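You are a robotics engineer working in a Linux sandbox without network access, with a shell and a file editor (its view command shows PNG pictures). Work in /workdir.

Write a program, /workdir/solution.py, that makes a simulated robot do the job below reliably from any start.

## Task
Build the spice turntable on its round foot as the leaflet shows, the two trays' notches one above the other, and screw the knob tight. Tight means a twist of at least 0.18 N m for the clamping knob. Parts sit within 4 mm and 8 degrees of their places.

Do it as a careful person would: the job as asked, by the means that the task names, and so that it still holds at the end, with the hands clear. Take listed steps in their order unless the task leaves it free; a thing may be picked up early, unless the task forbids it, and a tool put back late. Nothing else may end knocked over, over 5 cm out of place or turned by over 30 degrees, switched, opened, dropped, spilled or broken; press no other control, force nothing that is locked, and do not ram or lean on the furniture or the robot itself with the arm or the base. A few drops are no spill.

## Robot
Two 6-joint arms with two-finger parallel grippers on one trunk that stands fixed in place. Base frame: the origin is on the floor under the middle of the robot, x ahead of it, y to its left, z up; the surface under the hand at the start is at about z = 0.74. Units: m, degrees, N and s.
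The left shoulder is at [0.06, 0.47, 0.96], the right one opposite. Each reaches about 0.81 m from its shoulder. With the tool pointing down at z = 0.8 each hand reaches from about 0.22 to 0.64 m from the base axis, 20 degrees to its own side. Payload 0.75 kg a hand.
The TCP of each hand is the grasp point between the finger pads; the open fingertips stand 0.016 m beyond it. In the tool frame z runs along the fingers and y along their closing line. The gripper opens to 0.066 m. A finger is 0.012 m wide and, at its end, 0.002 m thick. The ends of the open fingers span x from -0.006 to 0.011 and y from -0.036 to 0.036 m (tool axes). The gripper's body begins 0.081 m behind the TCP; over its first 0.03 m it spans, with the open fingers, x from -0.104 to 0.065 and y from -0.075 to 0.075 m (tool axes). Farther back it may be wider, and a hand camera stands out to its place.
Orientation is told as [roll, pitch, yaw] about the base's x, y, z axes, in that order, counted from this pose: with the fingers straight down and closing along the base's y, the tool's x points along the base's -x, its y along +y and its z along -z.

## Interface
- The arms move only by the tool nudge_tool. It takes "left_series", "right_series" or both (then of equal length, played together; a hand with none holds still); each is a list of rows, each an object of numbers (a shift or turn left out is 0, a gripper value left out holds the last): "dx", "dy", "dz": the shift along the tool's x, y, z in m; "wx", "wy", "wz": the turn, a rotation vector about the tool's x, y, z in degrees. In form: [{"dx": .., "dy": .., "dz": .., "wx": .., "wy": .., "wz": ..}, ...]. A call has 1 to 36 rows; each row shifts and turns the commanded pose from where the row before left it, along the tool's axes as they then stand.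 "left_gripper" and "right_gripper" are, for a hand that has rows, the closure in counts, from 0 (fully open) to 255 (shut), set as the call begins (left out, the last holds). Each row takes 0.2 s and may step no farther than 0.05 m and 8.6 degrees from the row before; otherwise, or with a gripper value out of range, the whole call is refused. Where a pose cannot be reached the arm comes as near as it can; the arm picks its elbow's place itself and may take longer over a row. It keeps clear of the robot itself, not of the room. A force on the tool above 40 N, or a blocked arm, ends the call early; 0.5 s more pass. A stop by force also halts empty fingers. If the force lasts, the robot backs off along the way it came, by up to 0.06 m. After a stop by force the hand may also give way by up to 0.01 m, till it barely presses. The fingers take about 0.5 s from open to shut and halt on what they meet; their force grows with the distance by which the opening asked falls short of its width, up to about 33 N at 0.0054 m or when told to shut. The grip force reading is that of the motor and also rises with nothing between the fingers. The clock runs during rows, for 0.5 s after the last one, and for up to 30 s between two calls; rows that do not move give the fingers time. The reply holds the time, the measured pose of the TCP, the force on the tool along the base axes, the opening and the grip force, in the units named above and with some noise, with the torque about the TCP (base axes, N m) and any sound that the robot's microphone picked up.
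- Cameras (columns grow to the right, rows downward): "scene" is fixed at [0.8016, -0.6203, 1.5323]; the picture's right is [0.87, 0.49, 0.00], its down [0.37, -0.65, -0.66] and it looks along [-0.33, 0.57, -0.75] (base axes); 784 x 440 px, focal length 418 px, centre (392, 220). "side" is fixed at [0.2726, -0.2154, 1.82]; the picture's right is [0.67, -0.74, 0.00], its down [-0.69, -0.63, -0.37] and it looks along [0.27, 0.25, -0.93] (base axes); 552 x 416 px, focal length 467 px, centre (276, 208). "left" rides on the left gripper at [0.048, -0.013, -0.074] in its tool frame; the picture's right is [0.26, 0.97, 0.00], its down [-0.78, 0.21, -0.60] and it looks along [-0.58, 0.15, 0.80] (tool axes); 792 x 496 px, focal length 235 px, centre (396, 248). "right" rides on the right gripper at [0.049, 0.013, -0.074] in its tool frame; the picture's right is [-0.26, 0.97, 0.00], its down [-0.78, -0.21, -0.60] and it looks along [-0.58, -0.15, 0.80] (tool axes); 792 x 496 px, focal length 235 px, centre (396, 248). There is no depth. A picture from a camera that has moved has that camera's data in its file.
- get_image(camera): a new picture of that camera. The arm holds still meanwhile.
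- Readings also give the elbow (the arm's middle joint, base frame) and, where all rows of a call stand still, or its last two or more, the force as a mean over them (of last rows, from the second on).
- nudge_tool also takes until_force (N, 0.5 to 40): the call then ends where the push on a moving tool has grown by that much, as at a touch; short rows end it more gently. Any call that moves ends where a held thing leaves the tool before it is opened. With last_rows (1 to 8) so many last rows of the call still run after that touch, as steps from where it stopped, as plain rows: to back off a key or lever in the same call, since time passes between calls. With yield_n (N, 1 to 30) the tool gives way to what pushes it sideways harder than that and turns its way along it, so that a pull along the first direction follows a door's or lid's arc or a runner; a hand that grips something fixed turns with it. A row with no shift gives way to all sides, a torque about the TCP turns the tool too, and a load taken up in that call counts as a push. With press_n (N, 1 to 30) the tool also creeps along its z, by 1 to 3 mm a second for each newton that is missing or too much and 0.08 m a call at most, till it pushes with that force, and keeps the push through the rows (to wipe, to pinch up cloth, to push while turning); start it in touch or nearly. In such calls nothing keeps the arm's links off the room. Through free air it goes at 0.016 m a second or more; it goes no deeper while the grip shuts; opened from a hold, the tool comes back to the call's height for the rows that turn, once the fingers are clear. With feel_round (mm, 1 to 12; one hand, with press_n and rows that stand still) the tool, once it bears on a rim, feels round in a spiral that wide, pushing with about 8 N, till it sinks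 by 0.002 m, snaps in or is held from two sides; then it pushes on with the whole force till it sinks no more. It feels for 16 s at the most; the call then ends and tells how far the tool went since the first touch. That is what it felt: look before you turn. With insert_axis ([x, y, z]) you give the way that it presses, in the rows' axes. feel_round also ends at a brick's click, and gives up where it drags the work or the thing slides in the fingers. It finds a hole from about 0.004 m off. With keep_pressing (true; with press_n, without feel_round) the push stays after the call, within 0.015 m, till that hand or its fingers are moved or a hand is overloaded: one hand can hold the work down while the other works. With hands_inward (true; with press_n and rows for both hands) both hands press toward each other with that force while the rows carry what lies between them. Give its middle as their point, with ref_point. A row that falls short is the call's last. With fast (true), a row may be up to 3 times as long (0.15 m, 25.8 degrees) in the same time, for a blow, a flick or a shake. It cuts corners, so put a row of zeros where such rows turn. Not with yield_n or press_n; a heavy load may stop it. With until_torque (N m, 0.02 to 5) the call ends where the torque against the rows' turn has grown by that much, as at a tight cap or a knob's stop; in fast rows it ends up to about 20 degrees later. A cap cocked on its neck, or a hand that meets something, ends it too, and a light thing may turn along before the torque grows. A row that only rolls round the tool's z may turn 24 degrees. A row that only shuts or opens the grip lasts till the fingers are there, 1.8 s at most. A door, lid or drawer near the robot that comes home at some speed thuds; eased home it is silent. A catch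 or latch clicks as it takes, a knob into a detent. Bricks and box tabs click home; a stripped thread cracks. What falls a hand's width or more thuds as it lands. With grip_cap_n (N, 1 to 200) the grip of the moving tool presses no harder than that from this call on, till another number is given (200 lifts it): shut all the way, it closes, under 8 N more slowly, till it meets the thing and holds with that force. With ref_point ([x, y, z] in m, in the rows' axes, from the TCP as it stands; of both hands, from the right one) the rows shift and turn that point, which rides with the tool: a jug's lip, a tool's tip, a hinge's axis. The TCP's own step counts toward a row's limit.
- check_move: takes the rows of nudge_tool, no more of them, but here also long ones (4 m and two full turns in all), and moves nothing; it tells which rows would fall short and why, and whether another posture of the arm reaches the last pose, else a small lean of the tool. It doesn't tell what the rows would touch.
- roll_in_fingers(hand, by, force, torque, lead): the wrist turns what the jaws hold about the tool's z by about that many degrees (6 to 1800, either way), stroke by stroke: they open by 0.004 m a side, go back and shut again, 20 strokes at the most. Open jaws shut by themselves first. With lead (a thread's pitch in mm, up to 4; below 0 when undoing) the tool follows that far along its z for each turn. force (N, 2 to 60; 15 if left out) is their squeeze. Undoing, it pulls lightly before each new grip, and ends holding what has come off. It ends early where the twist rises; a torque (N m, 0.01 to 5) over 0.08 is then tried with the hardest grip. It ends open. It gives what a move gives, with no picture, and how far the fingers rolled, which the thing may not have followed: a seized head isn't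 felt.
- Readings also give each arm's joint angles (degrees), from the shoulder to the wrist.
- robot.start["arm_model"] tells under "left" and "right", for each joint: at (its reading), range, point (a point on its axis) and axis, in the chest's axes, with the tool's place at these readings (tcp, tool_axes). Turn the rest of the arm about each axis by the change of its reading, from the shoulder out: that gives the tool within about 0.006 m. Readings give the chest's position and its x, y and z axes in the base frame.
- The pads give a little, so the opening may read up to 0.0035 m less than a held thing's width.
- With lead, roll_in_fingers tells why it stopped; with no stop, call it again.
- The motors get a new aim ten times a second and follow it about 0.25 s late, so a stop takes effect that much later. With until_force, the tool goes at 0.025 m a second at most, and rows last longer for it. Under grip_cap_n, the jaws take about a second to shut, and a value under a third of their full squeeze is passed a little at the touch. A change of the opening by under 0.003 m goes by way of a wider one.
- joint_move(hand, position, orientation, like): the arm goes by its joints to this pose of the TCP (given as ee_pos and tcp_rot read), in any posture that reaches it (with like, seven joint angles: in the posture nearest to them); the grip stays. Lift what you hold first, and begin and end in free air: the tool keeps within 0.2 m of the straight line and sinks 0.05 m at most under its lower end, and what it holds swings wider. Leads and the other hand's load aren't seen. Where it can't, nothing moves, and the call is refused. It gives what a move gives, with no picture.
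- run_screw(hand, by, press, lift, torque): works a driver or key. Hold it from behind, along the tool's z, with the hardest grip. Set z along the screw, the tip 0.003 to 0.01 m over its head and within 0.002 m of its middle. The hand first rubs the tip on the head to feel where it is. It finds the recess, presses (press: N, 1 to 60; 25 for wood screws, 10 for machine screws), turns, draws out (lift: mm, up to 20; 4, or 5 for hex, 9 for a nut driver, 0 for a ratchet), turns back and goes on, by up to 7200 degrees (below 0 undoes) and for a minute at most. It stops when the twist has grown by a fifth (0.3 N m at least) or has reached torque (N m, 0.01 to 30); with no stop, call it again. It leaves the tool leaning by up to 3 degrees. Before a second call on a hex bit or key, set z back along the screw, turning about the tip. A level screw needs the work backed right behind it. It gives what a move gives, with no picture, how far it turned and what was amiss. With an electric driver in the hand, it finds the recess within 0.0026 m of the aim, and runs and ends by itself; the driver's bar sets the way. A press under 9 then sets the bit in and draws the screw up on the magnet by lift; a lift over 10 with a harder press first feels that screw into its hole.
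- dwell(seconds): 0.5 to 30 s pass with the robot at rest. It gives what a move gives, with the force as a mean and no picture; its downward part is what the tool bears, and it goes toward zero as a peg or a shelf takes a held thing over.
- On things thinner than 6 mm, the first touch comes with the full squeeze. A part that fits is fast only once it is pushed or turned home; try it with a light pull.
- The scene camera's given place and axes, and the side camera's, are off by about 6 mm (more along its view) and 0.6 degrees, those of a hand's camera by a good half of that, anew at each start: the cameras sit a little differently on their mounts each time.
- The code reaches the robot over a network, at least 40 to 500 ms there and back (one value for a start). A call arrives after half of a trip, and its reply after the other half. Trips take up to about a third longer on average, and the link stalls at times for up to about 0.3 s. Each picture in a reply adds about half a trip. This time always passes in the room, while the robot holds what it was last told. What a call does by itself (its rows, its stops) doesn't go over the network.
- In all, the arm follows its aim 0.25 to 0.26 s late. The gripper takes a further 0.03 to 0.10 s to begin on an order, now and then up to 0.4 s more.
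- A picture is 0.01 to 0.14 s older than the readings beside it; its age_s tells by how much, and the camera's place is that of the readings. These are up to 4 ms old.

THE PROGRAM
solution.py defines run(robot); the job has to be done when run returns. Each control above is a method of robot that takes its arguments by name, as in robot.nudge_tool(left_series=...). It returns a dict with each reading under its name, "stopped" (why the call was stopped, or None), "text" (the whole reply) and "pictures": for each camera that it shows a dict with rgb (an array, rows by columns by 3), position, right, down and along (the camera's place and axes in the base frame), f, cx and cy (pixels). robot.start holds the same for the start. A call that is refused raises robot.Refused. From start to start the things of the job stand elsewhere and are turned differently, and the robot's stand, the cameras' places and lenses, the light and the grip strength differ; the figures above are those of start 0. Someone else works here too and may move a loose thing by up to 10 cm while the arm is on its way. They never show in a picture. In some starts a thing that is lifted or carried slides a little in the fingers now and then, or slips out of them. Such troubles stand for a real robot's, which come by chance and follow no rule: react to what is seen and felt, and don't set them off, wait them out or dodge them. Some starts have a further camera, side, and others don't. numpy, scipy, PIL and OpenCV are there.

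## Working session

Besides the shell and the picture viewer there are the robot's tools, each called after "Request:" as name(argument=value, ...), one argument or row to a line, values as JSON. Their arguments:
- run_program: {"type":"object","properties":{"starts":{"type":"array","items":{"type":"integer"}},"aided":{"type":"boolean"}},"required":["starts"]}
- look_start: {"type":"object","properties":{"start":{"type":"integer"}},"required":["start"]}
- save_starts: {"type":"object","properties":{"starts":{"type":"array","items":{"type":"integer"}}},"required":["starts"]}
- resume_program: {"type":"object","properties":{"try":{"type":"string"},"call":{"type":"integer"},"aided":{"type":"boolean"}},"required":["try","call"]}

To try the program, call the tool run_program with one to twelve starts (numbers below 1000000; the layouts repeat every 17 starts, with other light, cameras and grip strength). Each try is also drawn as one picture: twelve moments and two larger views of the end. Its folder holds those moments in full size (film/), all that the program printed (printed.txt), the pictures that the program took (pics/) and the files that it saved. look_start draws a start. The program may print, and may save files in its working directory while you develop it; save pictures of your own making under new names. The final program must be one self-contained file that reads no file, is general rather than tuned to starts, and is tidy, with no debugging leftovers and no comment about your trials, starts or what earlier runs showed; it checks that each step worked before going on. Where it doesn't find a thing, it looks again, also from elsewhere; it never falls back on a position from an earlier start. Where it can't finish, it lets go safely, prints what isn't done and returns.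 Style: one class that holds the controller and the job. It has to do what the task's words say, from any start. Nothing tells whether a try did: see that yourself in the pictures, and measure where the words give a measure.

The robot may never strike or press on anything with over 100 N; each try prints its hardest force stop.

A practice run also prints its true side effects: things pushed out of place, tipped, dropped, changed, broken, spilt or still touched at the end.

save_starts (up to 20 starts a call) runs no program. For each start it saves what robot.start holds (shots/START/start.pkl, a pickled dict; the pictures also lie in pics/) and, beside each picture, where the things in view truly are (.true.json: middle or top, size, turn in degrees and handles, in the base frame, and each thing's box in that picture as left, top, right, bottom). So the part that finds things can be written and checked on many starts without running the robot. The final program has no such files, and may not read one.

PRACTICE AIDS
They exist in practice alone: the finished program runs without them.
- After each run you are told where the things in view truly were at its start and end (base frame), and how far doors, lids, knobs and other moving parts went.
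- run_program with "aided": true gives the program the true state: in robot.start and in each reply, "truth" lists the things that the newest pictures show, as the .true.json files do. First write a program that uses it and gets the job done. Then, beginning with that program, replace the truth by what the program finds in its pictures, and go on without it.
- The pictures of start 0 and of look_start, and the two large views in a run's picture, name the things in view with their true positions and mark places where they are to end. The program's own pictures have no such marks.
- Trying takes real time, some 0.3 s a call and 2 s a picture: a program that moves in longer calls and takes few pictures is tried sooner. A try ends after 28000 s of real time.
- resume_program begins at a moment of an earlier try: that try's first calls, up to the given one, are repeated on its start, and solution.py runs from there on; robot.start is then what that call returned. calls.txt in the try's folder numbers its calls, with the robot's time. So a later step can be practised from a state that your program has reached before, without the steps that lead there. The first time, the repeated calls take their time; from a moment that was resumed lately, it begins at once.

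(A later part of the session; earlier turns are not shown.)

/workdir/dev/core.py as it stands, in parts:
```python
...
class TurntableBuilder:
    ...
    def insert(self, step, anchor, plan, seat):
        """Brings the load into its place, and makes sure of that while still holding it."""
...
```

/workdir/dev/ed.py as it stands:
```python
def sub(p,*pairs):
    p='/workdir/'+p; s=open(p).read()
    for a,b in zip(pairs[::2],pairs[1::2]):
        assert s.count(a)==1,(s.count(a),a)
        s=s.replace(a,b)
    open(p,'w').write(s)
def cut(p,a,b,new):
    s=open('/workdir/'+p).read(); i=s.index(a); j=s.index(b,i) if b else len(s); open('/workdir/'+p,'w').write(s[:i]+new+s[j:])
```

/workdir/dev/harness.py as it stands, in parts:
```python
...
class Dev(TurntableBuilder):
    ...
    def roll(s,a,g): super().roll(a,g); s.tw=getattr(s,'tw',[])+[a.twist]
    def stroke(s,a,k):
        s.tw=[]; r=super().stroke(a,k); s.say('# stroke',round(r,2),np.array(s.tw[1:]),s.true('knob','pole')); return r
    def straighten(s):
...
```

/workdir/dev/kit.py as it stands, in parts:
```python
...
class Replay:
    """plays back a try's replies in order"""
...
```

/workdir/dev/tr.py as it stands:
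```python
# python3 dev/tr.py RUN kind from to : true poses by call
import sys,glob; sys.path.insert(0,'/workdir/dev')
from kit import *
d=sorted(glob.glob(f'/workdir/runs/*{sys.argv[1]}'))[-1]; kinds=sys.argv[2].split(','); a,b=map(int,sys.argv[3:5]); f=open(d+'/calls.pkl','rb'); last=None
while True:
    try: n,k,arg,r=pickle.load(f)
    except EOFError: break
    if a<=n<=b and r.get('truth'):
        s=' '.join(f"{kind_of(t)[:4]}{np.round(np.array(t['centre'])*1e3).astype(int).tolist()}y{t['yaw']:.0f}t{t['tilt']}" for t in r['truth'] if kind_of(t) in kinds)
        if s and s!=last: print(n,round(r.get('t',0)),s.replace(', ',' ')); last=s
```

```bash
cd /workdir; export OMP_NUM_THREADS=1; python3 - <<'E'
import sys; sys.path.insert(0,'dev')
from ed import *
sub('dev/harness.py','def stroke(s,a,k):','def stroke(s,a,k,gently):','super().stroke(a,k)','super().stroke(a,k,gently)')
E
W=150 ./l 043_start113 357 468 | grep -v "look \|move . 1 \|fit stack" | head -90; python3 dev/tr.py 043_start113 tube,pole 354 470 | awk 'NR%4==1' | head -20
```

```text
[357] ### TROUBLE the tube has slipped out ['install', 'insert', 'thread', 'bring_over', 'bring_over', 'travel', 'drive', 'drive', 'play', 'play']
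[358] push l 1 by [0 -0 -0] err [0.4 0.8 -0.5] 0.4 F [0.8 -1.3 -0.2] w 0.0
[359] push r 1 by [-0 0 0] err [0.3 -0 0] 0.1 F [1.4 -1 -0.4] w 66.0
[360] move r 10 by [-41.4 144.4 -26.6] err [0.2 -3.7 -0.4] 0.1 F [-1.3 -2.4 -0.3] w 66.0
[362] move r 14 by [118.4 -59 -51.1] err [-0.1 2.8 1.5] 0.2 F [-3.4 -1.1 1] w 66.0
[365] ## study 1111 tube:MISSING
[366] move l 16 by [164.8 131.3 -36.3] err [0 2.3 1.1] 0.4 F [-3.7 3.1 -2.3] w 0.0
[369] move l 9 by [-170.9 -1.9 -0.8] err [1.4 0.3 -0.6] 0.5 F [2 -2.5 1.4] w 66.0
[371] move l 15 by [238.6 249.7 0.6] err [-1.1 -1.5 0.6] 0.3 F [-0.5 0.4 0] w 66.0
[373] move l 11 by [-208.9 31.5 -0.6] err [-1.3 -1.1 -2.7] 0.2 F [2.4 0.2 0.6] w 66.0
[375] move r 21 by [101.8 61.7 163.2] err [-1.3 -0.1 -1.1] 0.5 F [-3.6 -3.2 -1.2] w 66.0
[377] move r 9 by [-168.7 0.1 1.1] err [0.3 -1.4 -0] 0.3 F [2 3.4 0.4] w 66.0
[379] move r 15 by [239.7 -248.6 0] err [-1 2.9 0.4] 0.5 F [-3 -0.8 -0.8] w 66.0
[381] move r 11 by [-209 -32.9 -0.4] err [-1.6 0.5 -2.8] 0.6 F [2.2 1.1 1] w 66.0
[384] ## study 11111111111111 tube:e3t88T92
[384] # take tube left cost 3.5 lean 50 drop 0.0 [0.39 -0.04 0.85]
[385] move r 19 by [-37.7 133.7 -82.7] err [-0.9 -0.8 -2.3] 0.4 F [1.3 0.7 1] w 66.0
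[388] move l 43 by [-10 -367.7 -202.5] err [2.7 0.8 2.1] 0.8 F [-0.3 0.5 2.5] w 50.9
[390] fit tube 65 [9, 0] [1.5 6 -22.9 -5 -5.9 -4.5]
[390] ### TROUBLE the tube is not where it was ['install', 'pick', 'take_hold', 'close_on', 'close_on']
[391] push l 1 by [0 -0 -0] err [-2 -0.6 -0.1] 0.5 F [-0.7 -0.9 -0.8] w 50.9
[392] push r 1 by [0 0 0] err [-0.4 0 -0.1] 0.1 F [0.2 0.2 -1.8] w 66.0
 !! 394 nudge_tool None ["left hand out of reach, approached as far as the arm can: row 2 (row 2: the arm would meet the robot's body; short by 0.007 
[395] ### TROUBLE it found no way there; nothing moved ['recover', 'back_off', 'glide', 'drive', 'drive', 'play', 'play', 'send', 'send', 'stay', 'f',
[396] push l 1 by [0 -0 -0] err [6.4 -14.4 3] 0.2 F [-0.8 1 -0.3] w 66.0
[397] push r 1 by [0 0 0] err [0.1 0 0.1] 0.0 F [0.5 0.4 -0.3] w 66.0
[399] move l 3 by [-10 33.5 -2.4] err [5 -18.8 2.6] 0.3 F [0.2 -1.4 -3.3] w 66.0
[400] move r 20 by [63.8 225.8 3.6] err [2.8 -1 4.7] 0.3 F [-3.2 -4.9 -1.1] w 66.0
[402] move r 21 by [63.1 -112.4 -32.8] err [-0.6 -0.3 0] 0.2 F [4 2 -0.4] w 66.0
[405] ## study 1111 tube:MISSING
[406] move r 18 by [52.2 34.8 113.2] err [-1.4 -0.3 -0.7] 0.4 F [-2.9 -4.2 -2] w 66.0
[408] move r 9 by [-168.6 0.3 0.7] err [1.2 -1.4 -0.2] 0.4 F [2 2.1 1.2] w 66.0
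[410] move r 15 by [238.8 -248.6 0.2] err [-1.9 1.6 -0.1] 0.5 F [-1.9 0.4 0.5] w 66.0
[412] move r 11 by [-208.1 -31.6 0.1] err [1.1 0.6 -1] 0.4 F [2.2 -0.3 -0.2] w 66.0
[415] ## study 1111111111 tube:e3t88T89
[415] ## spin -40
[415] # take pole right cost 0.5 lean 20 drop [0.3 -0.04 0.76]
[417] move l 54 by [-23.7 145.4 110.7] err [0.5 -5.1 -0.4] 0.1 F [-0.3 1 -1.5] w 66.0
[419] move r 16 by [-45.9 338.9 -43.5] err [2.2 -1.3 -1.1] 0.7 F [-1.4 -2.6 -0.8] w 44.9
[421] fit tube 76 [67, 76] [4.1 -1.6 0.3 -1.3 -2.6 -4.8]
[422] move r 4 by [3.8 12.3 -37.6] err [0.6 -1.9 0.1] 0.2 F [-0.3 -0.4 1.5] w 44.9
[425] fit tube 84 [72, 89] [-0 -0.1 -0.3 0 -0.3 -1]
[428] move r 3 by [2.5 9.8 -28.8] err [0.2 -0.3 0.1] 0.3 F [0.2 0.9 1.9] w 44.9
[430] push r 7 by [-0.9 -0.1 0] err [-0.3 -0.1 0.4] 0.5 F [-0.7 -3 -1] w 15.6
[432] move r 3 by [-10.1 -6.5 32.9] err [-0.5 -0 -0.3] 0.3 F [0.5 -1 -1.7] w 38.4
[434] fit tube 79 [65, 81] [0.7 1.2 0.3 -0.5 1.2 2.8]
[434] ## nudge tube right [0.35 -0.07 0.87 0.39 -0.14 0.87]
[435] move r 12 by [41.2 -44.1 -34.7] err [-1 -0 -1.8] 0.2 F [0.1 0.3 1.6] w 38.4
[437] fit tube 85 [67, 87] [0.4 -0.1 -0.3 0.3 -0.7 1.5]
[439] move r 4 by [15 21.2 -31.4] err [-0.6 -0.9 1.1] 0.3 F [-1.3 -1.5 0.8] w 0.0
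[440] push r 3 by [0.6 0.9 -26.1] err [1.1 0.8 3.8] 0.5 F [-0.3 -0.9 4.3] w 0.0
[441] push r 17 by [39.5 -69.7 -3.8] err [-0.6 1.7 1.4] 0.4 F [0.1 2.3 -0.7] w 0.0
[442] move r 4 by [-4.1 6.9 40] err [-1.3 1.2 1.1] 0.5 F [-0.3 -1.6 -2.2] w 0.0
[443] move r 11 by [-141.4 29.7 17.9] err [1.9 -1.7 0] 0.3 F [0.1 0.6 -2.2] w 0.0
[446] move r 17 by [131.2 -47.4 -0.6] err [-2.6 2.3 0.4] 0.2 F [-1.3 -0.9 0.6] w 66.0
[449] ## study 1111 tube:e6t88T92
[449] # take tube left cost 1.1 lean -35 drop 0.0 [0.34 -0.04 0.84]
[450] move r 8 by [-69 -121.7 28.4] err [-0.3 2.4 -0.8] 0.3 F [1.6 2.2 0.2] w 66.0
[453] move l 48 by [31.8 -159.5 -102.9] err [3 -2.3 2.3] 0.5 F [-1.5 1.4 1] w 50.9
[455] fit tube 75 [82, 67] [4.2 -2.6 4.7 0.4 -0.1 0.7]
[456] move l 4 by [8.7 -33.4 -17.6] err [-0.7 -0.5 1.6] 0.2 F [-1.6 2.4 2.2] w 50.9
[458] fit tube 49 [34, 56] [0 -0.3 0.4 1.4 -0.9 -1.4]
[459] move l 3 by [4.9 -9.7 -4.8] err [0.9 -1.3 0.5] 0.3 F [-2.3 1.8 1.9] w 50.9
[461] move l 3 by [-7.6 -28.5 1.7] err [0.9 -0 1.2] 0.3 F [-1.7 2.1 1.3] w 50.9
[466] ### TROUBLE the fingers missed the tube ['install', 'pick', 'take_hold', 'close_on', 'close_on']
[467] push l 1 by [0 -0 -0] err [0.1 -0.1 0.2] 0.0 F [0 0.3 -0.1] w 51.1
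[468] push r 1 by [0 0 0] err [0.8 0.1 0] 0.2 F [0.9 0.3 0.5] w 66.0
354 586 pole[301 -35 877]y-22t0 tube[312 -18 1052]y-106t174
430 777 pole[301 -36 877]y-58t1 tube[352 -61 845]y24t88
456 852 pole[301 -36 877]y-68t0 tube[351 -77 846]y14t90
```

```bash
cd /workdir; export OMP_NUM_THREADS=1; python3 - <<'E'
import sys; sys.path.insert(0,'/workdir/dev')
from rp import *
r=Replay('043_start113/',None)
for n in (464,465,466,558,559,599,600,669,707,744):
    c=r.c[n-1]; a='left' if 'left_series' in c[2] else 'right'; print(n,a,c[2].get(a+'_gripper'),c[3][a+'_width'],c[3][a+'_force'],c[3][a+'_tcp_rot'])
E
W=780 ./m 043_start113 389 390 457 458; grep "# take tube" runs/043_start113/out.txt | sed 's/  */ /g'
```

```text
464 left 255 0.0322 [-0.1, 1.2, -1.3] [89.6, -4.0, 162.3]
465 left 58 0.0511 [-2.3, 1.4, 1.4] [89.6, -4.2, 162.2]
466 left None 0.0511 [0.0, 0.3, -0.1] [89.6, -4.2, 162.2]
558 right 255 0.0317 [1.6, 0.0, -3.9] [-92.4, 3.3, -139.6]
559 right 58 0.0509 [1.2, -0.1, -2.1] [-92.6, 3.3, -139.7]
599 right 255 0.0322 [-1.1, -1.0, 1.1] [96.6, -11.2, 5.6]
600 right 58 0.0511 [-0.6, 0.0, 0.8] [96.7, -11.2, 5.4]
669 right 58 0.0506 [-0.5, 0.0, 0.8] [92.3, 2.2, 5.8]
707 right 58 0.0516 [0.1, -1.0, 0.6] [86.2, 12.6, 7.3]
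744 right 58 0.0506 [-1.1, -1.0, -2.0] [97.9, -6.0, 12.0]
[334 549s] # take tube left cost 1.7 lean -50 drop 0.0 [0.57 0.19 0.75]
[384 638s] # take tube left cost 3.5 lean 50 drop 0.0 [ 0.39 -0.04 0.85]
[449 831s] # take tube left cost 1.1 lean -35 drop 0.0 [ 0.34 -0.04 0.84]
[549 1125s] # take tube right cost 2.3 lean -20 drop 0.0 [ 0.36 -0.12 0.84]
[585 1227s] # take tube right cost 2.2 lean -20 drop 0.0 [ 0.36 -0.11 0.84]
[658 1441s] # take tube right cost 1.2 lean -25 drop 0.0 [ 0.36 -0.11 0.84]
[695 1538s] # take tube right cost 1.3 lean -30 drop 0.0 [ 0.36 -0.12 0.84]
[734 1640s] # take tube right cost 2.2 lean -25 drop 0.0 [ 0.37 -0.11 0.84]
```

View /workdir/v/m.jpg

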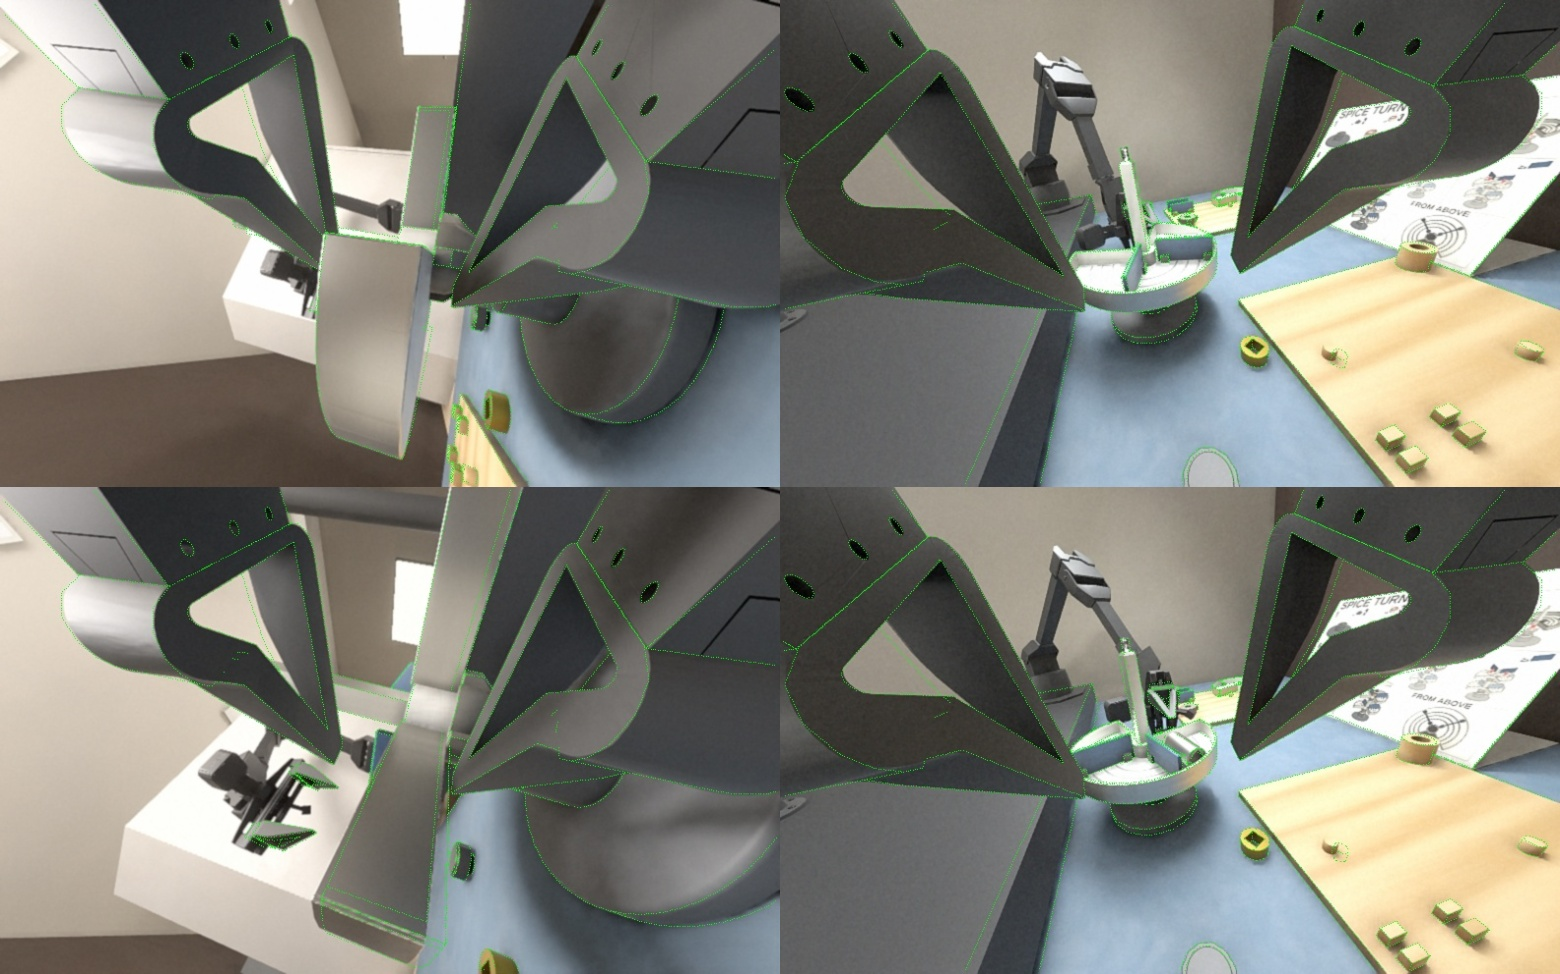

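```bash
cd /workdir; wc -l src/*; grep -n "def " src/60_handling.py; sed -n 1,260p src/60_handling.py
```

```text
   167 src/10_geometry.py
   228 src/20_shapes.py
   117 src/30_image.py
   139 src/32_search.py
    90 src/35_tables.py
   234 src/40_filter.py
    98 src/45_look.py
   238 src/47_find.py
   235 src/50_motion.py
   333 src/60_handling.py
   383 src/70_stack.py
   111 src/80_job.py
  2373 total
3:    def room(self, arm, poses, opening, thing):
8:    def ways_to_take(self, arm, thing, opening, most_lean=np.pi, spare=False):
24:    def plan_transfer(self, thing, goals, goal_costs=0.0, entry=0.0, drop=0.0, limit=np.inf, arms=None):
60:    def sliding_costs(self, arm, thing, goals, grasps):
68:    def crowding(rooms):
73:    def best_opening(self, arm, tool, width):
80:    def close_on(self, plan, spare=False):
106:    def take_hold(self, plan, spare=False):
116:    def pick(self, plan, spare=False):
122:    def lift(self, arm):
134:    def make_way(self, arm, spot):
150:    def open_wide(self, arm):
154:    def posture_near(self, arm, tool):
162:    def tool_for(self, arm, pose):
166:    def line_up(self, arm, anchor, place, within):
178:    def let_go(self, arm, anchor, pose, deviations):
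183:    def back_off(self, arm):
188:    def plan_aside(self, thing):
200:    def put_aside(self, plan):
212:    def plan_clearing(self, thing):
218:    def plan_hand_over(self, thing):
221:    def plan_meeting(self, giver, thing):
251:    def hand_over(self, plan):
264:    def plan_nudge(self, thing):
295:    def nudge(self, plan):
309:    def drag(self, arm, goal):
318:    def lowest_point(self, arm):
322:    def guide(self, arm, *stages):
    # ------------------------------------------------------------ planning a transfer

    def room(self, arm, poses, opening, thing):
        """How near the empty hand, at each of the poses, comes to anything but the thing."""
        postures = self.solve(arm, poses.reshape(-1, 4, 4))
        return self.gaps(self.arm_balls(arm, postures, opening), [thing], 0.015).min(1).reshape(poses.shape[:-2])

    def ways_to_take(self, arm, thing, opening, most_lean=np.pi, spare=False):
        """The grasps by which an arm can take a thing, or the one it has, and their costs. New ones are preferred."""
        if arm.held is thing:
            return inverse(self.in_hand(arm))[None], np.zeros(1)
        grasps, costs = grasps_of(thing.kind, arm.side, spare)
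        for tried in thing.tried:
            costs = costs + 0.6 * np.exp(-4 * norm((grasps - tried)[:, :3, :3], axis=(1, 2)) ** 2)
        approach = self.pose(thing) @ grasps @ shift(np.outer([0, -0.015, -0.04], Z))[:, None]
        costs = costs + strain(self.solve(arm, approach)).mean(0)
        usable = np.isfinite(costs) & (np.abs(grasps[:, 2, 2]) > np.cos(most_lean))
        if arm.held or self.other(arm).held is thing or not usable.any():
            return None
        costs[usable] += self.crowding(self.room(arm, approach[:, usable], opening, thing).min(0))
        usable &= np.isfinite(costs)
        return (grasps[usable], costs[usable]) if usable.any() else None

    def plan_transfer(self, thing, goals, goal_costs=0.0, entry=0.0, drop=0.0, limit=np.inf, arms=None):
        """The easiest arm, grasp and goal for setting a thing down from an entry height, or None.

        The thing may be let go above its goal by up to the drop, where it slides the rest of the way.
        """
        best, opening = None, min(PARTS[thing.kind].width * MM + 0.009, OPEN)
        heights = np.unique(np.r_[np.arange(0, drop + MM, 0.01), np.linspace(drop, entry + 0.015, 3)])
        letting_go = heights <= drop + MM
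        for arm in sorted(arms or self.arms, key=lambda arm: -arm.side * self.pose(thing)[1, 3]):
            ways = self.ways_to_take(arm, thing, opening)
            if ways is None:
                continue
            grasps, costs = ways
            totals, tools = costs[:, None] + goal_costs + np.zeros(len(goals)), goals @ grasps[:, None]
            if thing.kind == "foot":
                totals += self.sliding_costs(arm, thing, goals, grasps)
            ends = inverse(arm.shoulder) @ shift(np.outer(heights[[0, -1]], Z))[:, None, None] @ tools
            hopes = totals + strain(joints_for(ends)).mean(0)
            order = np.argsort(hopes, axis=None)[:1600]
            for first in range(0, len(order), 40):
                grasp, goal = np.unravel_index(order[first:first + 40], totals.shape)
                if hopes[grasp[0], goal[0]] + 0.3 >= limit:
                    break
                way = shift(np.outer(heights, Z))[:, None] @ tools[grasp, goal]
                rooms = np.minimum.accumulate(self.room(arm, way, opening, thing)[::-1])[::-1]
                leaving = way[letting_go] @ shift(np.outer([-0.015, -0.035], Z))[:, None, None]
                rooms = np.minimum(rooms[letting_go], self.room(arm, leaving, opening, thing).min(0))
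                cost = (totals[grasp, goal] + strain(self.solve(arm, way)).max(0)
                        + self.crowding(rooms) + heights[letting_go, None] / 0.025)
                level, k = np.unravel_index(cost.argmin(), cost.shape)
                if cost[level, k] < limit:
                    limit = cost[level, k]
                    best = Record(cost=limit, arm=arm, thing=thing, grasp=grasps[grasp[k]],
                                  goal=goals[goal[k]], drop=heights[level])
        return best

    def sliding_costs(self, arm, thing, goals, grasps):
        """What sliding a thing adds for each grasp and goal. It is best pushed by the flat of a finger."""
        tools = np.array([between(self.pose(thing), goal, 10) for goal in goals]) @ grasps[:, None, None]
        postures = joints_for(inverse(arm.shoulder) @ tools)
        flat = tools[:, :, -1, :3, 1] @ unit((goals[0] - self.pose(thing))[:3, 3])
        return 4 * (1 - flat ** 2) + strain(postures).max(2) + (2 * np.abs(np.diff(postures, axis=2)).max((2, 3))) ** 2

    @staticmethod
    def crowding(rooms):
        return np.where(rooms > 1.2 * MM, 1.5 * np.exp(-np.abs(rooms) / (4 * MM)), np.inf)

    # ------------------------------------------------------------ taking up and setting down

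    def best_opening(self, arm, tool, width):
        """The opening that leaves the fingers most room round a thing of some width."""
        openings = np.minimum(width + np.array([0.022, 0.016, 0.012, 0.009, 0.006]), OPEN)
        postures = self.solve(arm, tool @ shift(np.outer([0, -0.015], Z)))
        rooms = [self.gaps(self.arm_balls(arm, postures, opening)).min() for opening in openings]
        return openings[np.argmax(np.minimum(rooms, 6 * MM) + 0.03 * openings)]

    def close_on(self, plan, spare=False):
        """Goes to a thing by sight and shuts the fingers on it."""
        arm, thing = plan.arm, plan.thing
        width = (SPARE_GRIPS if spare else PARTS)[thing.kind].width * MM
        widest = width * (np.sqrt(2) if thing.kind == "pole" else 1)
        opening = self.best_opening(arm, self.pose(thing) @ plan.grasp, widest)
        if self.other(arm).held is not thing:
            self.make_way(self.other(arm), self.pose(thing)[:3, 3])
        self.grip(arm, max(opening, 0.045))
        self.travel(arm, self.posture_near(arm, self.pose(thing) @ plan.grasp @ shift(-0.04 * Z)))
        for back in (0.03, 0):
            if not self.sees(arm, thing):
                thing.misses += 3
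                raise RuntimeError(f"the {thing.kind} is not where it was")
            if not back and opening < 0.045:
                self.grip(arm, opening)
            self.settle(arm, self.pose(thing) @ plan.grasp @ shift(-0.03 * Z), PINCH, 1.5 * MM, 3)
        self.settle(arm, self.pose(thing) @ plan.grasp, PINCH, 0.9 * MM, 4)
        if spare:
            self.glide(arm, shift(-3 * MM * Z) @ self.pose(thing) @ plan.grasp, free=False)
        self.grip(arm, 0)
        if not width - 4 * MM < arm.width < widest + 1.6 * MM:
            self.grip(arm, opening)
            thing.misses += 3
            raise RuntimeError(f"the fingers missed the {thing.kind}")

    def take_hold(self, plan, spare=False):
        arm, thing = plan.arm, plan.thing
        thing.tried.append(plan.grasp)
        self.close_on(plan, spare)
        arm.held, arm.least_width = thing, 0.7 * arm.width - 0.6 * MM
        # The square pole may have turned its flats to the fingers as they shut.
        skew = wrap(np.arctan2(*plan.grasp[1::-1, 1]), np.pi / 2) * (thing.kind == "pole" and arm.width < 0.0173)
        self.fade(arm.pinch, 0, GRIP_PLAY)
        self.assume(thing, arm.pinch, self.pose(thing) @ turn(Z, skew), doubt(0.3, 0.1, 0.1, 0.1))

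    def pick(self, plan, spare=False):
        if plan.arm.held is not plan.thing:
            self.take_hold(plan, spare)
            if not self.lift(plan.arm):
                raise RuntimeError(f"the {plan.thing.kind} is not seen in the hand")

    def lift(self, arm):
        """Raises the load clear of what it stands on or is threaded on. Tells whether it then shows in the hand."""
        bottom, height = carry(self.pose(arm.hand), self.lowest_point(arm)), 0.03
        for thing in self.built("foot", "bearing", "pole"):
            top = carry(self.pose(thing), thing.shape.height * Z)
            if norm((top - bottom)[:2]) < 0.025:
                height = max(height, top[2] + 0.012 - bottom[2])
        inward = unit((arm.shoulder - self.pose(arm.hand))[:3, 3] * (1, 1, 0))
        tools = shift(height * Z + np.outer([0, 0.008, 0.02], inward)) @ self.pose(arm.hand)
        self.glide(arm, tools[np.argmin(np.minimum(strain(self.solve(arm, tools)), 9) + [0, 0.4, 0.8])], 0.008)
        return self.sees(arm, arm.held)

    def make_way(self, arm, spot):
        """Takes an idle hand to where it watches the stack, or farther off if the work is at a spot near there."""
        postures = [self.overhead(arm)]
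        offsets = (0.08, 0.24, 0.31), (0, 0.23, 0.29), (0.09, 0.21, 0.22), (0, 0.23, 0.22)
        for foot, (x, y, z) in product(self.built("foot"), offsets):
            place = self.pose(foot)[:3, 3] + (x, y * arm.side, z)
            if (place - spot)[1] * arm.side > 0.19:
                heading = turn(Z, np.arctan2(-y * arm.side, -x))
                postures.append(self.solve(arm, shift(place) @ heading @ turn(Y, -30 * DEG) @ POINTING_DOWN))
        postures = np.array(postures[::-1])
        usable = np.isfinite(strain(postures)) & (self.clearance(arm, postures) > 0.027)
        posture = postures[usable.argmax() if usable.any() else -1]
        if np.abs(posture - arm.joints).max() > 4 * DEG:
            self.travel(arm, posture)
        self.open_wide(arm)

    def open_wide(self, arm):
        if not arm.held and arm.width < 0.06:
            self.grip(arm, OPEN)

    def posture_near(self, arm, tool):
        """A posture a little above and behind a pose, as far off as the arm reaches well."""
        inward = unit((arm.shoulder - tool)[:3, 3] * (1, 1, 0))
        offsets = np.outer([0.03, 0.02, 0.01, 0], Z) + np.outer([0.01, 0.025, 0.01, 0], inward)
        postures = self.solve(arm, shift(offsets) @ tool)
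        costs = strain(postures) + 0.5 * np.arange(4) + 4 * self.crowding(self.clearance(arm, postures) / 2)
        return postures[costs.argmin()]

    def tool_for(self, arm, pose):
        """Where the tool has to be for its load to be at a pose."""
        return pose @ inverse(self.in_hand(arm))

    def line_up(self, arm, anchor, place, within):
        """Brings the load to a place given in the anchor's axes, by sight."""
        for attempt in range(4):
            # Without a tray, little shows how the stack is turned.
            views = self.watch(afresh=attempt == 0 and not self.built("tray"))
            if not self.shows([arm.held], views) or not self.shows(self.built(*PARTS), views):
                raise RuntimeError(f"the {arm.held.kind} is not seen over the stack")
            tool, point = self.tool_for(arm, self.pose(anchor) @ place), self.lowest_point(arm)
            near = norm(carry(tool - self.pose(arm.hand), point)) < 6 * MM
            if self.settle(arm, tool, point, within if near else 2 * within) and near:
                return

    def let_go(self, arm, anchor, pose, deviations):
        self.assume(arm.held, anchor, pose, deviations)
        arm.held = None
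        self.back_off(arm)

    def back_off(self, arm):
        self.grip(arm, self.best_opening(arm, self.pose(arm.hand), arm.width + MM))
        way = self.pose(arm.hand) @ shift(np.outer([-0.035, -0.027, -0.02, -0.012, 0], Z))
        self.glide(arm, way[np.isfinite(strain(self.solve(arm, way))).argmax()])

    def plan_aside(self, thing):
        """The easiest way to stand a part upright on a bare spot of the table within easy reach, or None."""
        spots = np.array(list(product((0.28, 0.31, 0.34), np.outer((-1, 1), np.arange(0.23, 0.5, 0.03)).flat, [TABLE])))
        rooms = np.min([distance(other.shape, carry(inverse(self.pose(other)), spots + 0.01 * Z))
                        for other in self.things if other.known and other is not thing], 0) - thing.shape.breadth
        costs = 3 * self.crowding(rooms / 6) + np.abs(np.abs(spots[:, 1]) - 0.25 - thing.shape.height) * 3
        best = np.concatenate([np.argsort(costs + 99 * (spots[:, 1] * side < 0))[:3] for side in (1, -1)])
        goals = np.concatenate(shift(spots[best])[:, None] @ turn(Z, np.arange(12) * 30 * DEG))
        if PARTS[thing.kind].flips:
            goals = np.r_[goals, goals @ alike(thing.kind)[-1]]
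        return self.plan_transfer(thing, goals, np.resize(np.repeat(costs[best], 12), len(goals)))

    def put_aside(self, plan):
        arm, thing = plan.arm, plan.thing
        self.pick(plan)
        self.travel(arm, self.posture_near(arm, self.tool_for(arm, shift(0.015 * Z) @ plan.goal)))
        self.sees(arm, thing)
        self.settle(arm, self.tool_for(arm, shift(0.008 * Z) @ plan.goal), self.lowest_point(arm), 2 * MM, 3)
        self.guide(arm, (plan.goal, -3 * Z, 5))
        self.relax(arm)
        pose = shift((self.pose(thing) - plan.goal)[:3, 3] * (1, 1, 0)) @ plan.goal
        self.let_go(arm, None, pose, TABLE_PLAY)
        thing.misses += 3 * (not self.sees(arm, thing))

    def plan_clearing(self, thing):
        """The easiest way to put a part's nearest neighbour aside, or None."""
        others = [other for other in self.all_of(*SMALL[1:]) if other.known and not other.built and other is not thing]
        gaps = [norm((self.pose(other) - self.pose(thing))[:2, 3]) for other in others]
        return self.plan_aside(others[np.argmin(gaps)]) if min(gaps, default=1) < 0.12 else None

    def plan_hand_over(self, thing):
        return cheapest(self.plan_meeting(arm, thing) for arm in self.arms if thing.kind in SPARE_GRIPS)

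    def plan_meeting(self, giver, thing):
        """The easiest two grasps and meeting place for passing a fallen part to the other hand, or None."""
        taker, widths = self.other(giver), [grips[thing.kind].width for grips in (SPARE_GRIPS, PARTS)]
        ways = [self.ways_to_take(giver, thing, (widths[0] + 9) * MM, spare=True),
                grasps_of(thing.kind, taker.side, False)]
        if ways[0] is None:
            return None
        places = shift(self.random.uniform((0.35, -0.12, 0.88), (0.55, 0.12, 1.1), (2500, 3)))
        places = places @ turn(Rotation.random(len(places), self.random).as_rotvec())
        sides = []
        for arm, width, (grasps, costs), count in zip((giver, taker), widths, ways, (16, 48)):
            best = np.argsort(costs + self.random.uniform(0, 0.7, len(costs)))[:count]
            strains = strain(joints_for(inverse(arm.shoulder) @ places @ grasps[best, None]))
            balls = hand_balls(arm.side, width + 16)
            sides.append(Record(arm=arm, thing=thing, opening=(width + 16) * MM,
                                grasps=grasps[best], costs=costs[best, None] + 2 * strains,
                                centres=carry(grasps[best], balls[:, :3]), radii=balls[:, 3] * 1.5))
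        give, take = sides
        apart = [[np.min(norm(mine[:, None] - theirs, axis=2) - give.radii[:, None] - take.radii)
                  for theirs in take.centres] for mine in give.centres]
        costs = give.costs[:, None] + take.costs + 3 * places[:, 2, 3]
        costs += self.crowding(np.array(apart) - 7 * MM)[..., None]
        for *grasps, place in zip(*np.unravel_index(np.argsort(costs, axis=None)[:3000:5], costs.shape)):
            give.grasp, take.grasp = give.grasps[grasps[0]], take.grasps[grasps[1]]
            tools = [places[place] @ side.grasp @ shift(np.outer([0, -0.05], Z)) for side in sides]
            if all(self.room(side.arm, tool, side.opening, thing).min() > 0.014
                   and strain(self.solve(side.arm, tool)).max() < 1.2 for side, tool in zip(sides, tools)):
                return Record(cost=costs[(*grasps, place)], give=give, take=take, place=places[place])
        return None

    def hand_over(self, plan):
        """Takes up a fallen part and passes it to the other hand the right way up."""
        giver = plan.give.arm
        self.pick(plan.give, spare=True)
        self.travel(plan.take.arm, self.overhead(plan.take.arm))
        self.travel(giver, self.solve(giver, self.tool_for(giver, plan.place)))
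        self.relax(giver)
        self.take_hold(plan.take)
        giver.held = None
        self.back_off(giver)
```

```bash
cd /workdir; sed -n 260,340p src/60_handling.py; cat src/80_job.py; cat src/35_tables.py
```

```text
        self.back_off(giver)
        self.make_way(giver, plan.place[:3, 3])
        self.sees(plan.take.arm, plan.take.thing)

    def plan_nudge(self, thing):
        """The easiest stroke of shut fingers that gets a part into the open, or None.

        They push it from behind or draw it by its top; a tray is drawn by its rim.
        """
        pose, plans, tray = self.pose(thing), [], thing.kind == "tray"
        points = carry(pose, thing.shape.points)
        middle = np.minimum(points.mean(0), points.min(0) + (1, 1, 0.007))
        top = np.r_[middle[:2], points[:, 2].max() - 3 * MM]
        arms = [] if any(arm.held for arm in self.arms) else self.arms
        for arm, heading, lean, on_top in product(arms, range(0, 360, 20), range(-40, 61, 20), range(2 - tray)):
            way, ahead = carry(turn(Z, heading * DEG), X), (middle - arm.shoulder[:3, 3]) * (1, 1, 0)
            steps = np.outer(np.linspace(0, 0.08, 9), way)
            gain = way @ unit((0.36, 0.25 * arm.side, middle[2]) - middle)
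            if tray:
                start = carry(pose, 0.075 * way @ pose[:3, :3] * (1, 1, 0) + 0.012 * Z)
            else:
                start = top if on_top else middle + (np.min((points - middle) @ way) - 0.018) * way
            if norm(ahead + 0.05 * way) > max(0.55, norm(ahead) - 0.02) or on_top and gain < 0:
                continue
            tools = shift(steps) @ self.over(arm, start) @ turn(Y, -lean * DEG) @ shift(-PINCH - 4 * MM * Z)
            cost = strain(self.solve(arm, tools)).max() + self.random.uniform(0, 1) + 1.5 * on_top - 2 * gain
            if np.isfinite(cost) and self.room(arm, tools, 0, None).min() < 0:
                raised = shift((3 + 5 * on_top) * MM * Z) @ tools
                swept = np.concatenate(points + steps[2:7, None] + 3 * MM * Z)
                landing = np.inf if on_top else self.room(arm, raised[0], 0, None)
                cost += self.crowding(min(self.room(arm, raised, 0, thing).min(), landing))
                cost += 60 * np.mean(self.gaps(np.pad(swept, ((0, 0), (0, 1))), [thing]) < 0)
                plans.append(Record(cost=cost, arm=arm, thing=thing, ends=inverse(pose) @ tools[[0, -1]]))
        return cheapest(plans)

    def nudge(self, plan):
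        arm, thing = plan.arm, plan.thing
        self.make_way(self.other(arm), self.pose(thing)[:3, 3])
        self.travel(arm, self.posture_near(arm, shift(0.04 * Z) @ self.pose(thing) @ plan.ends[0]))
        if self.sees(arm, thing):
            start, end = self.pose(thing) @ plan.ends
            stroke = (end - start)[:3, 3] * (1, 1, 0)
            self.grip(arm, 0)
            self.settle(arm, shift(0.025 * Z) @ start, PINCH, 1.5 * MM, 3)
            self.glide(arm, start, free=False)
            self.glide(arm, shift(stroke) @ start, 5 * MM, free=False)
            self.glide(arm, shift(0.04 * Z - 0.1 * stroke) @ self.pose(arm.hand))
        self.forget(thing)

    def drag(self, arm, goal):
        """Slides the load over the table, the command leading by as much as it takes to move it."""
        start, lead = self.pose(arm.held), np.zeros(3)
        way = (goal - start)[:3, 3]
        for pose in [*between(start, goal, int(norm(way) / 0.015) + 2)[1:], goal]:
            self.guide(arm, (shift(lead) @ pose, 5 * unit(way) + 3 * Z, 4))
            lead += 0.4 * np.clip((pose - self.pose(arm.held))[:3, 3], -0.02, 0.02) * (1, 1, 0)
        self.relax(arm)

    def lowest_point(self, arm):
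        """The middle of the load's lower end, in the tool's axes."""
        return carry(self.in_hand(arm), arm.held.shape.height * Z * (tilt_of(self.pose(arm.held)) > np.pi / 2))

    def guide(self, arm, *stages):
        """Leads the load through stages in touch with the work. Each is a pose, a push and a number of rows."""
        tools, pushes = [self.pose(arm.hand)], [arm.push]
        for pose, push, rows in stages:
            tools.extend(between(tools[-1], self.tool_for(arm, pose), rows + 1)[1:])
            pushes.extend(np.linspace(pushes[-1], push, rows + 1)[1:])
        path = self.solve(arm, np.array(tools))
        path += arm.joints - path[0]
        self.check_reach(arm, path)
        self.drive(arm, (path + give(path, self.lowest_point(arm), np.array(pushes)))[1:], free=False)
        arm.push = pushes[-1]

    # ------------------------------------------------------------ the job

    def located(self, kind):
        """The parts of a kind whose places are known. What has gone from its place is first looked for."""
        gone = [thing for thing in self.all_of(*PARTS)
                if thing.misses >= 3 and thing not in self.stack() + [arm.held for arm in self.arms]]
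        for thing in gone:
            self.forget(thing)
        if gone or self.missing(kind, "foot"):
            self.search()
        if self.missing("foot") or self.missing(kind) and not self.loose(kind):
            raise RuntimeError(f"a {self.missing(kind, 'foot')[0].kind} is not found")
        return [thing for thing in self.all_of(kind) if thing.known]

    def loose(self, kind):
        """The parts of a kind that may be built in next: one that is held or has been dropped goes first."""
        things = [thing for thing in self.all_of(kind) if thing.known and not thing.built]
        held = [arm.held for arm in self.arms if arm.held in things]
        return held or [thing for thing in things if thing.dropped] or things

    def calibrate(self):
        """Raises the hands over everything on the table, and finds how their cameras sit."""
        for arm in self.arms:
            self.rise(arm)
        for arm in self.arms:
            for x, y in ((0.34, 0.4), (0.3, 0.3), (0.45, 0.35), (0.28, 0.45)):
                self.travel(arm, self.overhead(arm, x, y))
                if self.find_mount(arm, self.take_view(arm.name)):
                    break
            else:
                raise RuntimeError(f"the {arm.name} camera does not show its fingers")

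    def recover(self):
        """Gets both hands free of the work after a trouble, keeping what they still hold."""
        for arm in sorted(self.arms, key=lambda arm: not arm.held):
            if arm.held and arm.width < arm.least_width:
                self.forget(arm.held)
                arm.held.dropped, arm.held = True, None
            self.relax(arm)
        for arm in sorted(self.arms, key=lambda arm: bool(arm.held)):
            if not arm.held:
                if self.clearance(arm, arm.joints[None])[0] < 0.02:
                    self.back_off(arm)
            elif arm.held.kind == "foot":
                self.release_foot(arm)
            else:
                arm.held.misses += 1
                if not self.lift(arm) or arm.held.misses >= 3:
                    self.empty(arm)

    def empty(self, arm):
        """Sets the load down by touch, since it may hang lower than it seems."""
        thing, plan = arm.held, self.plan_aside(arm.held)
        if plan:
            tool = self.tool_for(arm, plan.goal)
        else:
            spots = product(np.arange(0.03, 0.3, 0.015), (0.3, 0.36), np.arange(0.2, 0.5, 0.05))
            tools = np.array([self.over(arm, (x, y * arm.side, TABLE + z)) for z, x, y in spots])
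            postures = self.solve(arm, tools)
            tool = tools[np.argmax(np.isfinite(strain(postures)) & (self.clearance(arm, postures) > 0.008))]
        way = shift(np.outer(np.arange(0, 0.02 + thing.shape.radius, 0.008)[::-1], Z)) @ tool
        way = way[np.isfinite(strain(self.solve(arm, way))).argmax():]
        self.travel(arm, self.solve(arm, way[0]))
        self.glide(arm, way[0])
        for tool in way[1:]:
            self.glide(arm, tool, free=False)
            if (self.pose(arm.hand) - tool)[2, 3] > 6 * MM:
                break
        self.relax(arm)
        self.let_go(arm, None, self.pose(thing), GRIP_PLAY)
        self.forget(thing)

    def free_hands(self, keep=None):
        for arm in self.arms:
            if arm.held and arm.held.kind != keep:
                self.empty(arm)

    def persist(self, action):
        """Does an action, and again after a trouble. Tells whether it worked."""
        for attempt in range(9):
            try:
                if attempt:
                    self.recover()
                action()
                return True
            except (RuntimeError, ValueError, IndexError, self.robot.Refused) as trouble:
                print("Trouble:", trouble)
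        return False

    def withdraw(self):
        """Sets down what is still held, and takes both hands away."""
        self.free_hands()
        for arm in self.arms:
            self.travel(arm, self.overhead(arm))

    def run(self):
        work = [("calibration", self.calibrate), ("foot", self.bring_foot)]
        work += [(step.name, partial(self.install, step)) for step in STEPS]
        work.insert(-1, ("turning the notch to a hand", partial(self.turn_to_suit, self.plan_brace, 2)))
        work += [("tightening the knob", self.tighten), ("straightening the pole", self.straighten)]
        while work and self.persist(work[0][1]):
            print("Done:", work.pop(0)[0])
        if work:
            print("Not done:", ", ".join(name for name, _ in work))
            self.persist(self.recover)
        if not self.persist(self.withdraw):
            print("Not done: taking the hands away")


def run(robot):
    TurntableBuilder(robot).run()
# ---------------------------------------------------------------- ways to hold the parts

HAND_WOBBLE = doubt(0.5, 0.5, 0.12, 0.15)
GRIP_PLAY = np.array([1 * MM, 0.4 * MM, 1 * MM, 1.2 * DEG, 2.5 * DEG, 1.5 * DEG])
POLE_PLAY, SEAT_PLAY, TABLE_PLAY = doubt(0.2, 0.1, 0.7, 3), doubt(0.3, 0.6, 0.6, 1.5), doubt(3, 0.3, 0.3, 3)
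WRIST_FRICTION, TIGHT_TWIST, FIRM_TWIST = 0.03, 0.23, 0.28
SURE_MATCH, GOOD_MATCH, FAIR_MATCH = 0.7, 0.58, 0.45
PINCH = np.array([3 * MM, 0, 11 * MM])
POINTING_DOWN = turn(Y, np.pi)

INVENTORY = {"right board": 1, "left board": 1, "leaflet": 1, "tray": 2, "foot": 1, "divider": 4,
             "pole": 1, "support": 2, "tube": 1, "bearing": 1, "collar": 1, "knob": 1}
FURNITURE, LARGE, SMALL = list(INVENTORY)[:3], list(INVENTORY)[3:5], list(INVENTORY)[5:]

# Width between the fingers and heights of the grip (mm), its headings and best lean (degrees),
# how often the part repeats round its axis, and whether it may go in upside down.
PARTS = {
    "foot": Record(width=58, heights=[31], headings=range(0, 360, 15), lean=20, repeats=24, flips=False),
    "bearing": Record(width=44, heights=[13], headings=range(0, 360, 15), lean=15, repeats=24, flips=True),
    "pole": Record(width=16, heights=[125, 160, 200, 95], headings=range(0, 360, 10), lean=35, repeats=4, flips=False),
    "support": Record(width=48, heights=[20], headings=range(5, 360, 10), lean=30, repeats=4, flips=False),
    "tray": Record(width=34, heights=[14, 19], headings=range(0, 360, 5), lean=30, repeats=1, flips=False),
    "divider": Record(width=5, heights=[22], headings=(0, 180), lean=25, repeats=2, flips=True),
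    "tube": Record(width=29, heights=[48, 32], headings=range(5, 360, 10), lean=30, repeats=4, flips=True),
    "collar": Record(width=32, heights=[10, 13], headings=range(5, 360, 10), lean=25, repeats=4, flips=True),
    "knob": Record(width=41, heights=[13, 18], headings=range(0, 360, 15), lean=0, repeats=24, flips=False),
}
# Grips for parts that lie flat or upside down, with the poses in the part's axes that they are counted from.
SPARE_GRIPS = {
    "divider": Record(width=38, heights=[4.5, 5.5], headings=(0, 180), lean=15,
                      frames=np.array([shift((x, 0, 0.019)) @ turn(X, tilt * DEG)
                                       for x, tilt in product((-0.029, 0.029), (90, -90))])),
    "support": Record(width=48, heights=[-17], headings=range(5, 360, 10), lean=15, frames=turn(X, [np.pi])),
    "knob": Record(width=41, heights=[-14], headings=range(0, 360, 15), lean=15, frames=turn(X, [np.pi])),
}

POLE_SEAT, KNOB_HOME = shift(0.0214 * Z), 0.2163
# The leaflet's steps after the foot: the part, what carries it, its seat there, how far above the
# seat it first meets the work, and how far it may slide down by itself.
STEPS = [Record(name=name, kind=name.split()[-1], anchor=anchor, seat=seat, entry=entry * MM, drop=drop * MM)
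         for name, anchor, seat, entry, drop in (
    ("bearing", "foot", shift(0.04 * Z), 6, 0),
    ("pole", "foot", POLE_SEAT, 35, 0),
    ("lower support", "pole", shift(0.0403 * Z), 190, 40),
    ("lower tray", "pole", shift(0.0663 * Z), 164, 40),
    ("first divider", "tray", turn(Z, 90 * DEG) @ shift((0.0605, 0, 0.0035)), 24, 0),
    ("second divider", "tray", turn(Z, 180 * DEG) @ shift((0.0605, 0, 0.0035)), 24, 0),
    ("tube", "pole", shift(0.0903 * Z), 140, 40),
    ("upper support", "pole", shift(0.1503 * Z), 80, 20),
    ("upper tray", "pole", shift(0.1763 * Z), 54, 20),
    ("third divider", "tray", turn(Z, 90 * DEG) @ shift((0.0605, 0, 0.0035)), 24, 0),
    ("fourth divider", "tray", turn(Z, 180 * DEG) @ shift((0.0605, 0, 0.0035)), 24, 0),
    ("collar", "pole", shift(0.2003 * Z), 30, 10),
    ("knob", "pole", shift(0.2255 * Z), 5, 0))]
# Places for the foot where both hands reach the top of the pole from straight above.
SITES = shift([(0.305, y, TABLE) for y in (-0.03, 0.03, -0.06, 0.06)])


def cheapest(plans):
    return min((plan for plan in plans if plan and np.isfinite(plan.cost)), key=lambda plan: plan.cost, default=None)


def alike(kind):
    """The poses, in a part's own axes, in which it looks and fits the same."""
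    part = PARTS[kind]
    poses = turn(Z, np.arange(part.repeats) * 2 * np.pi / part.repeats)
    return np.r_[poses, poses @ shift(shape_of(kind).height * Z) @ turn(X, np.pi)] if part.flips else poses


@lru_cache(None)
def grasps_of(kind, side, spare):
    """The tool's poses on a part that touch it with the pads alone, and their costs."""
    part, shape = (SPARE_GRIPS if spare else PARTS)[kind], shape_of(kind)
    frames = (part.frames if spare else alike(kind)[::part.repeats])[:, None]
    leans = [*range(-60, -20, 15), -20, -10, *range(0, 81, 5)]
    rank, heading, lean = np.array(list(product(range(len(part.heights)), part.headings, leans))).T
    poses = (shift(np.outer(np.take(part.heights, rank), Z * MM)) @ turn(Z, heading * DEG) @ turn(Y, -lean * DEG)
             @ POINTING_DOWN @ shift(-PINCH))
    costs = 0.3 * rank + np.minimum(((lean - part.lean) / 22) ** 2, 1 + np.abs(lean - part.lean) / 30)
    # The square pole is best held by its flats, but its edges will do.
    skew = wrap(heading, 90) * (kind == "pole")
    squared, costs, fits = turn(Z, -skew * DEG) @ poses, costs + np.minimum(np.abs(skew) / 15, 1.5), True
    for extra, back, least in ((0, 0, -0.6), (5, 0, 1), (5, 12, 1), (5, 25, 1)):
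        balls = hand_balls(side, part.width + extra)
        points = carry(frames[0] @ squared @ shift(-back * MM * Z), balls[:, :3])
        gaps = distance(shape, points.reshape(-1, 3)).reshape(len(poses), -1) - balls[:, 3]
        fits &= gaps.min(1) > least * MM
    return np.concatenate(frames @ poses[fits]), np.tile(costs[fits], len(frames))
```

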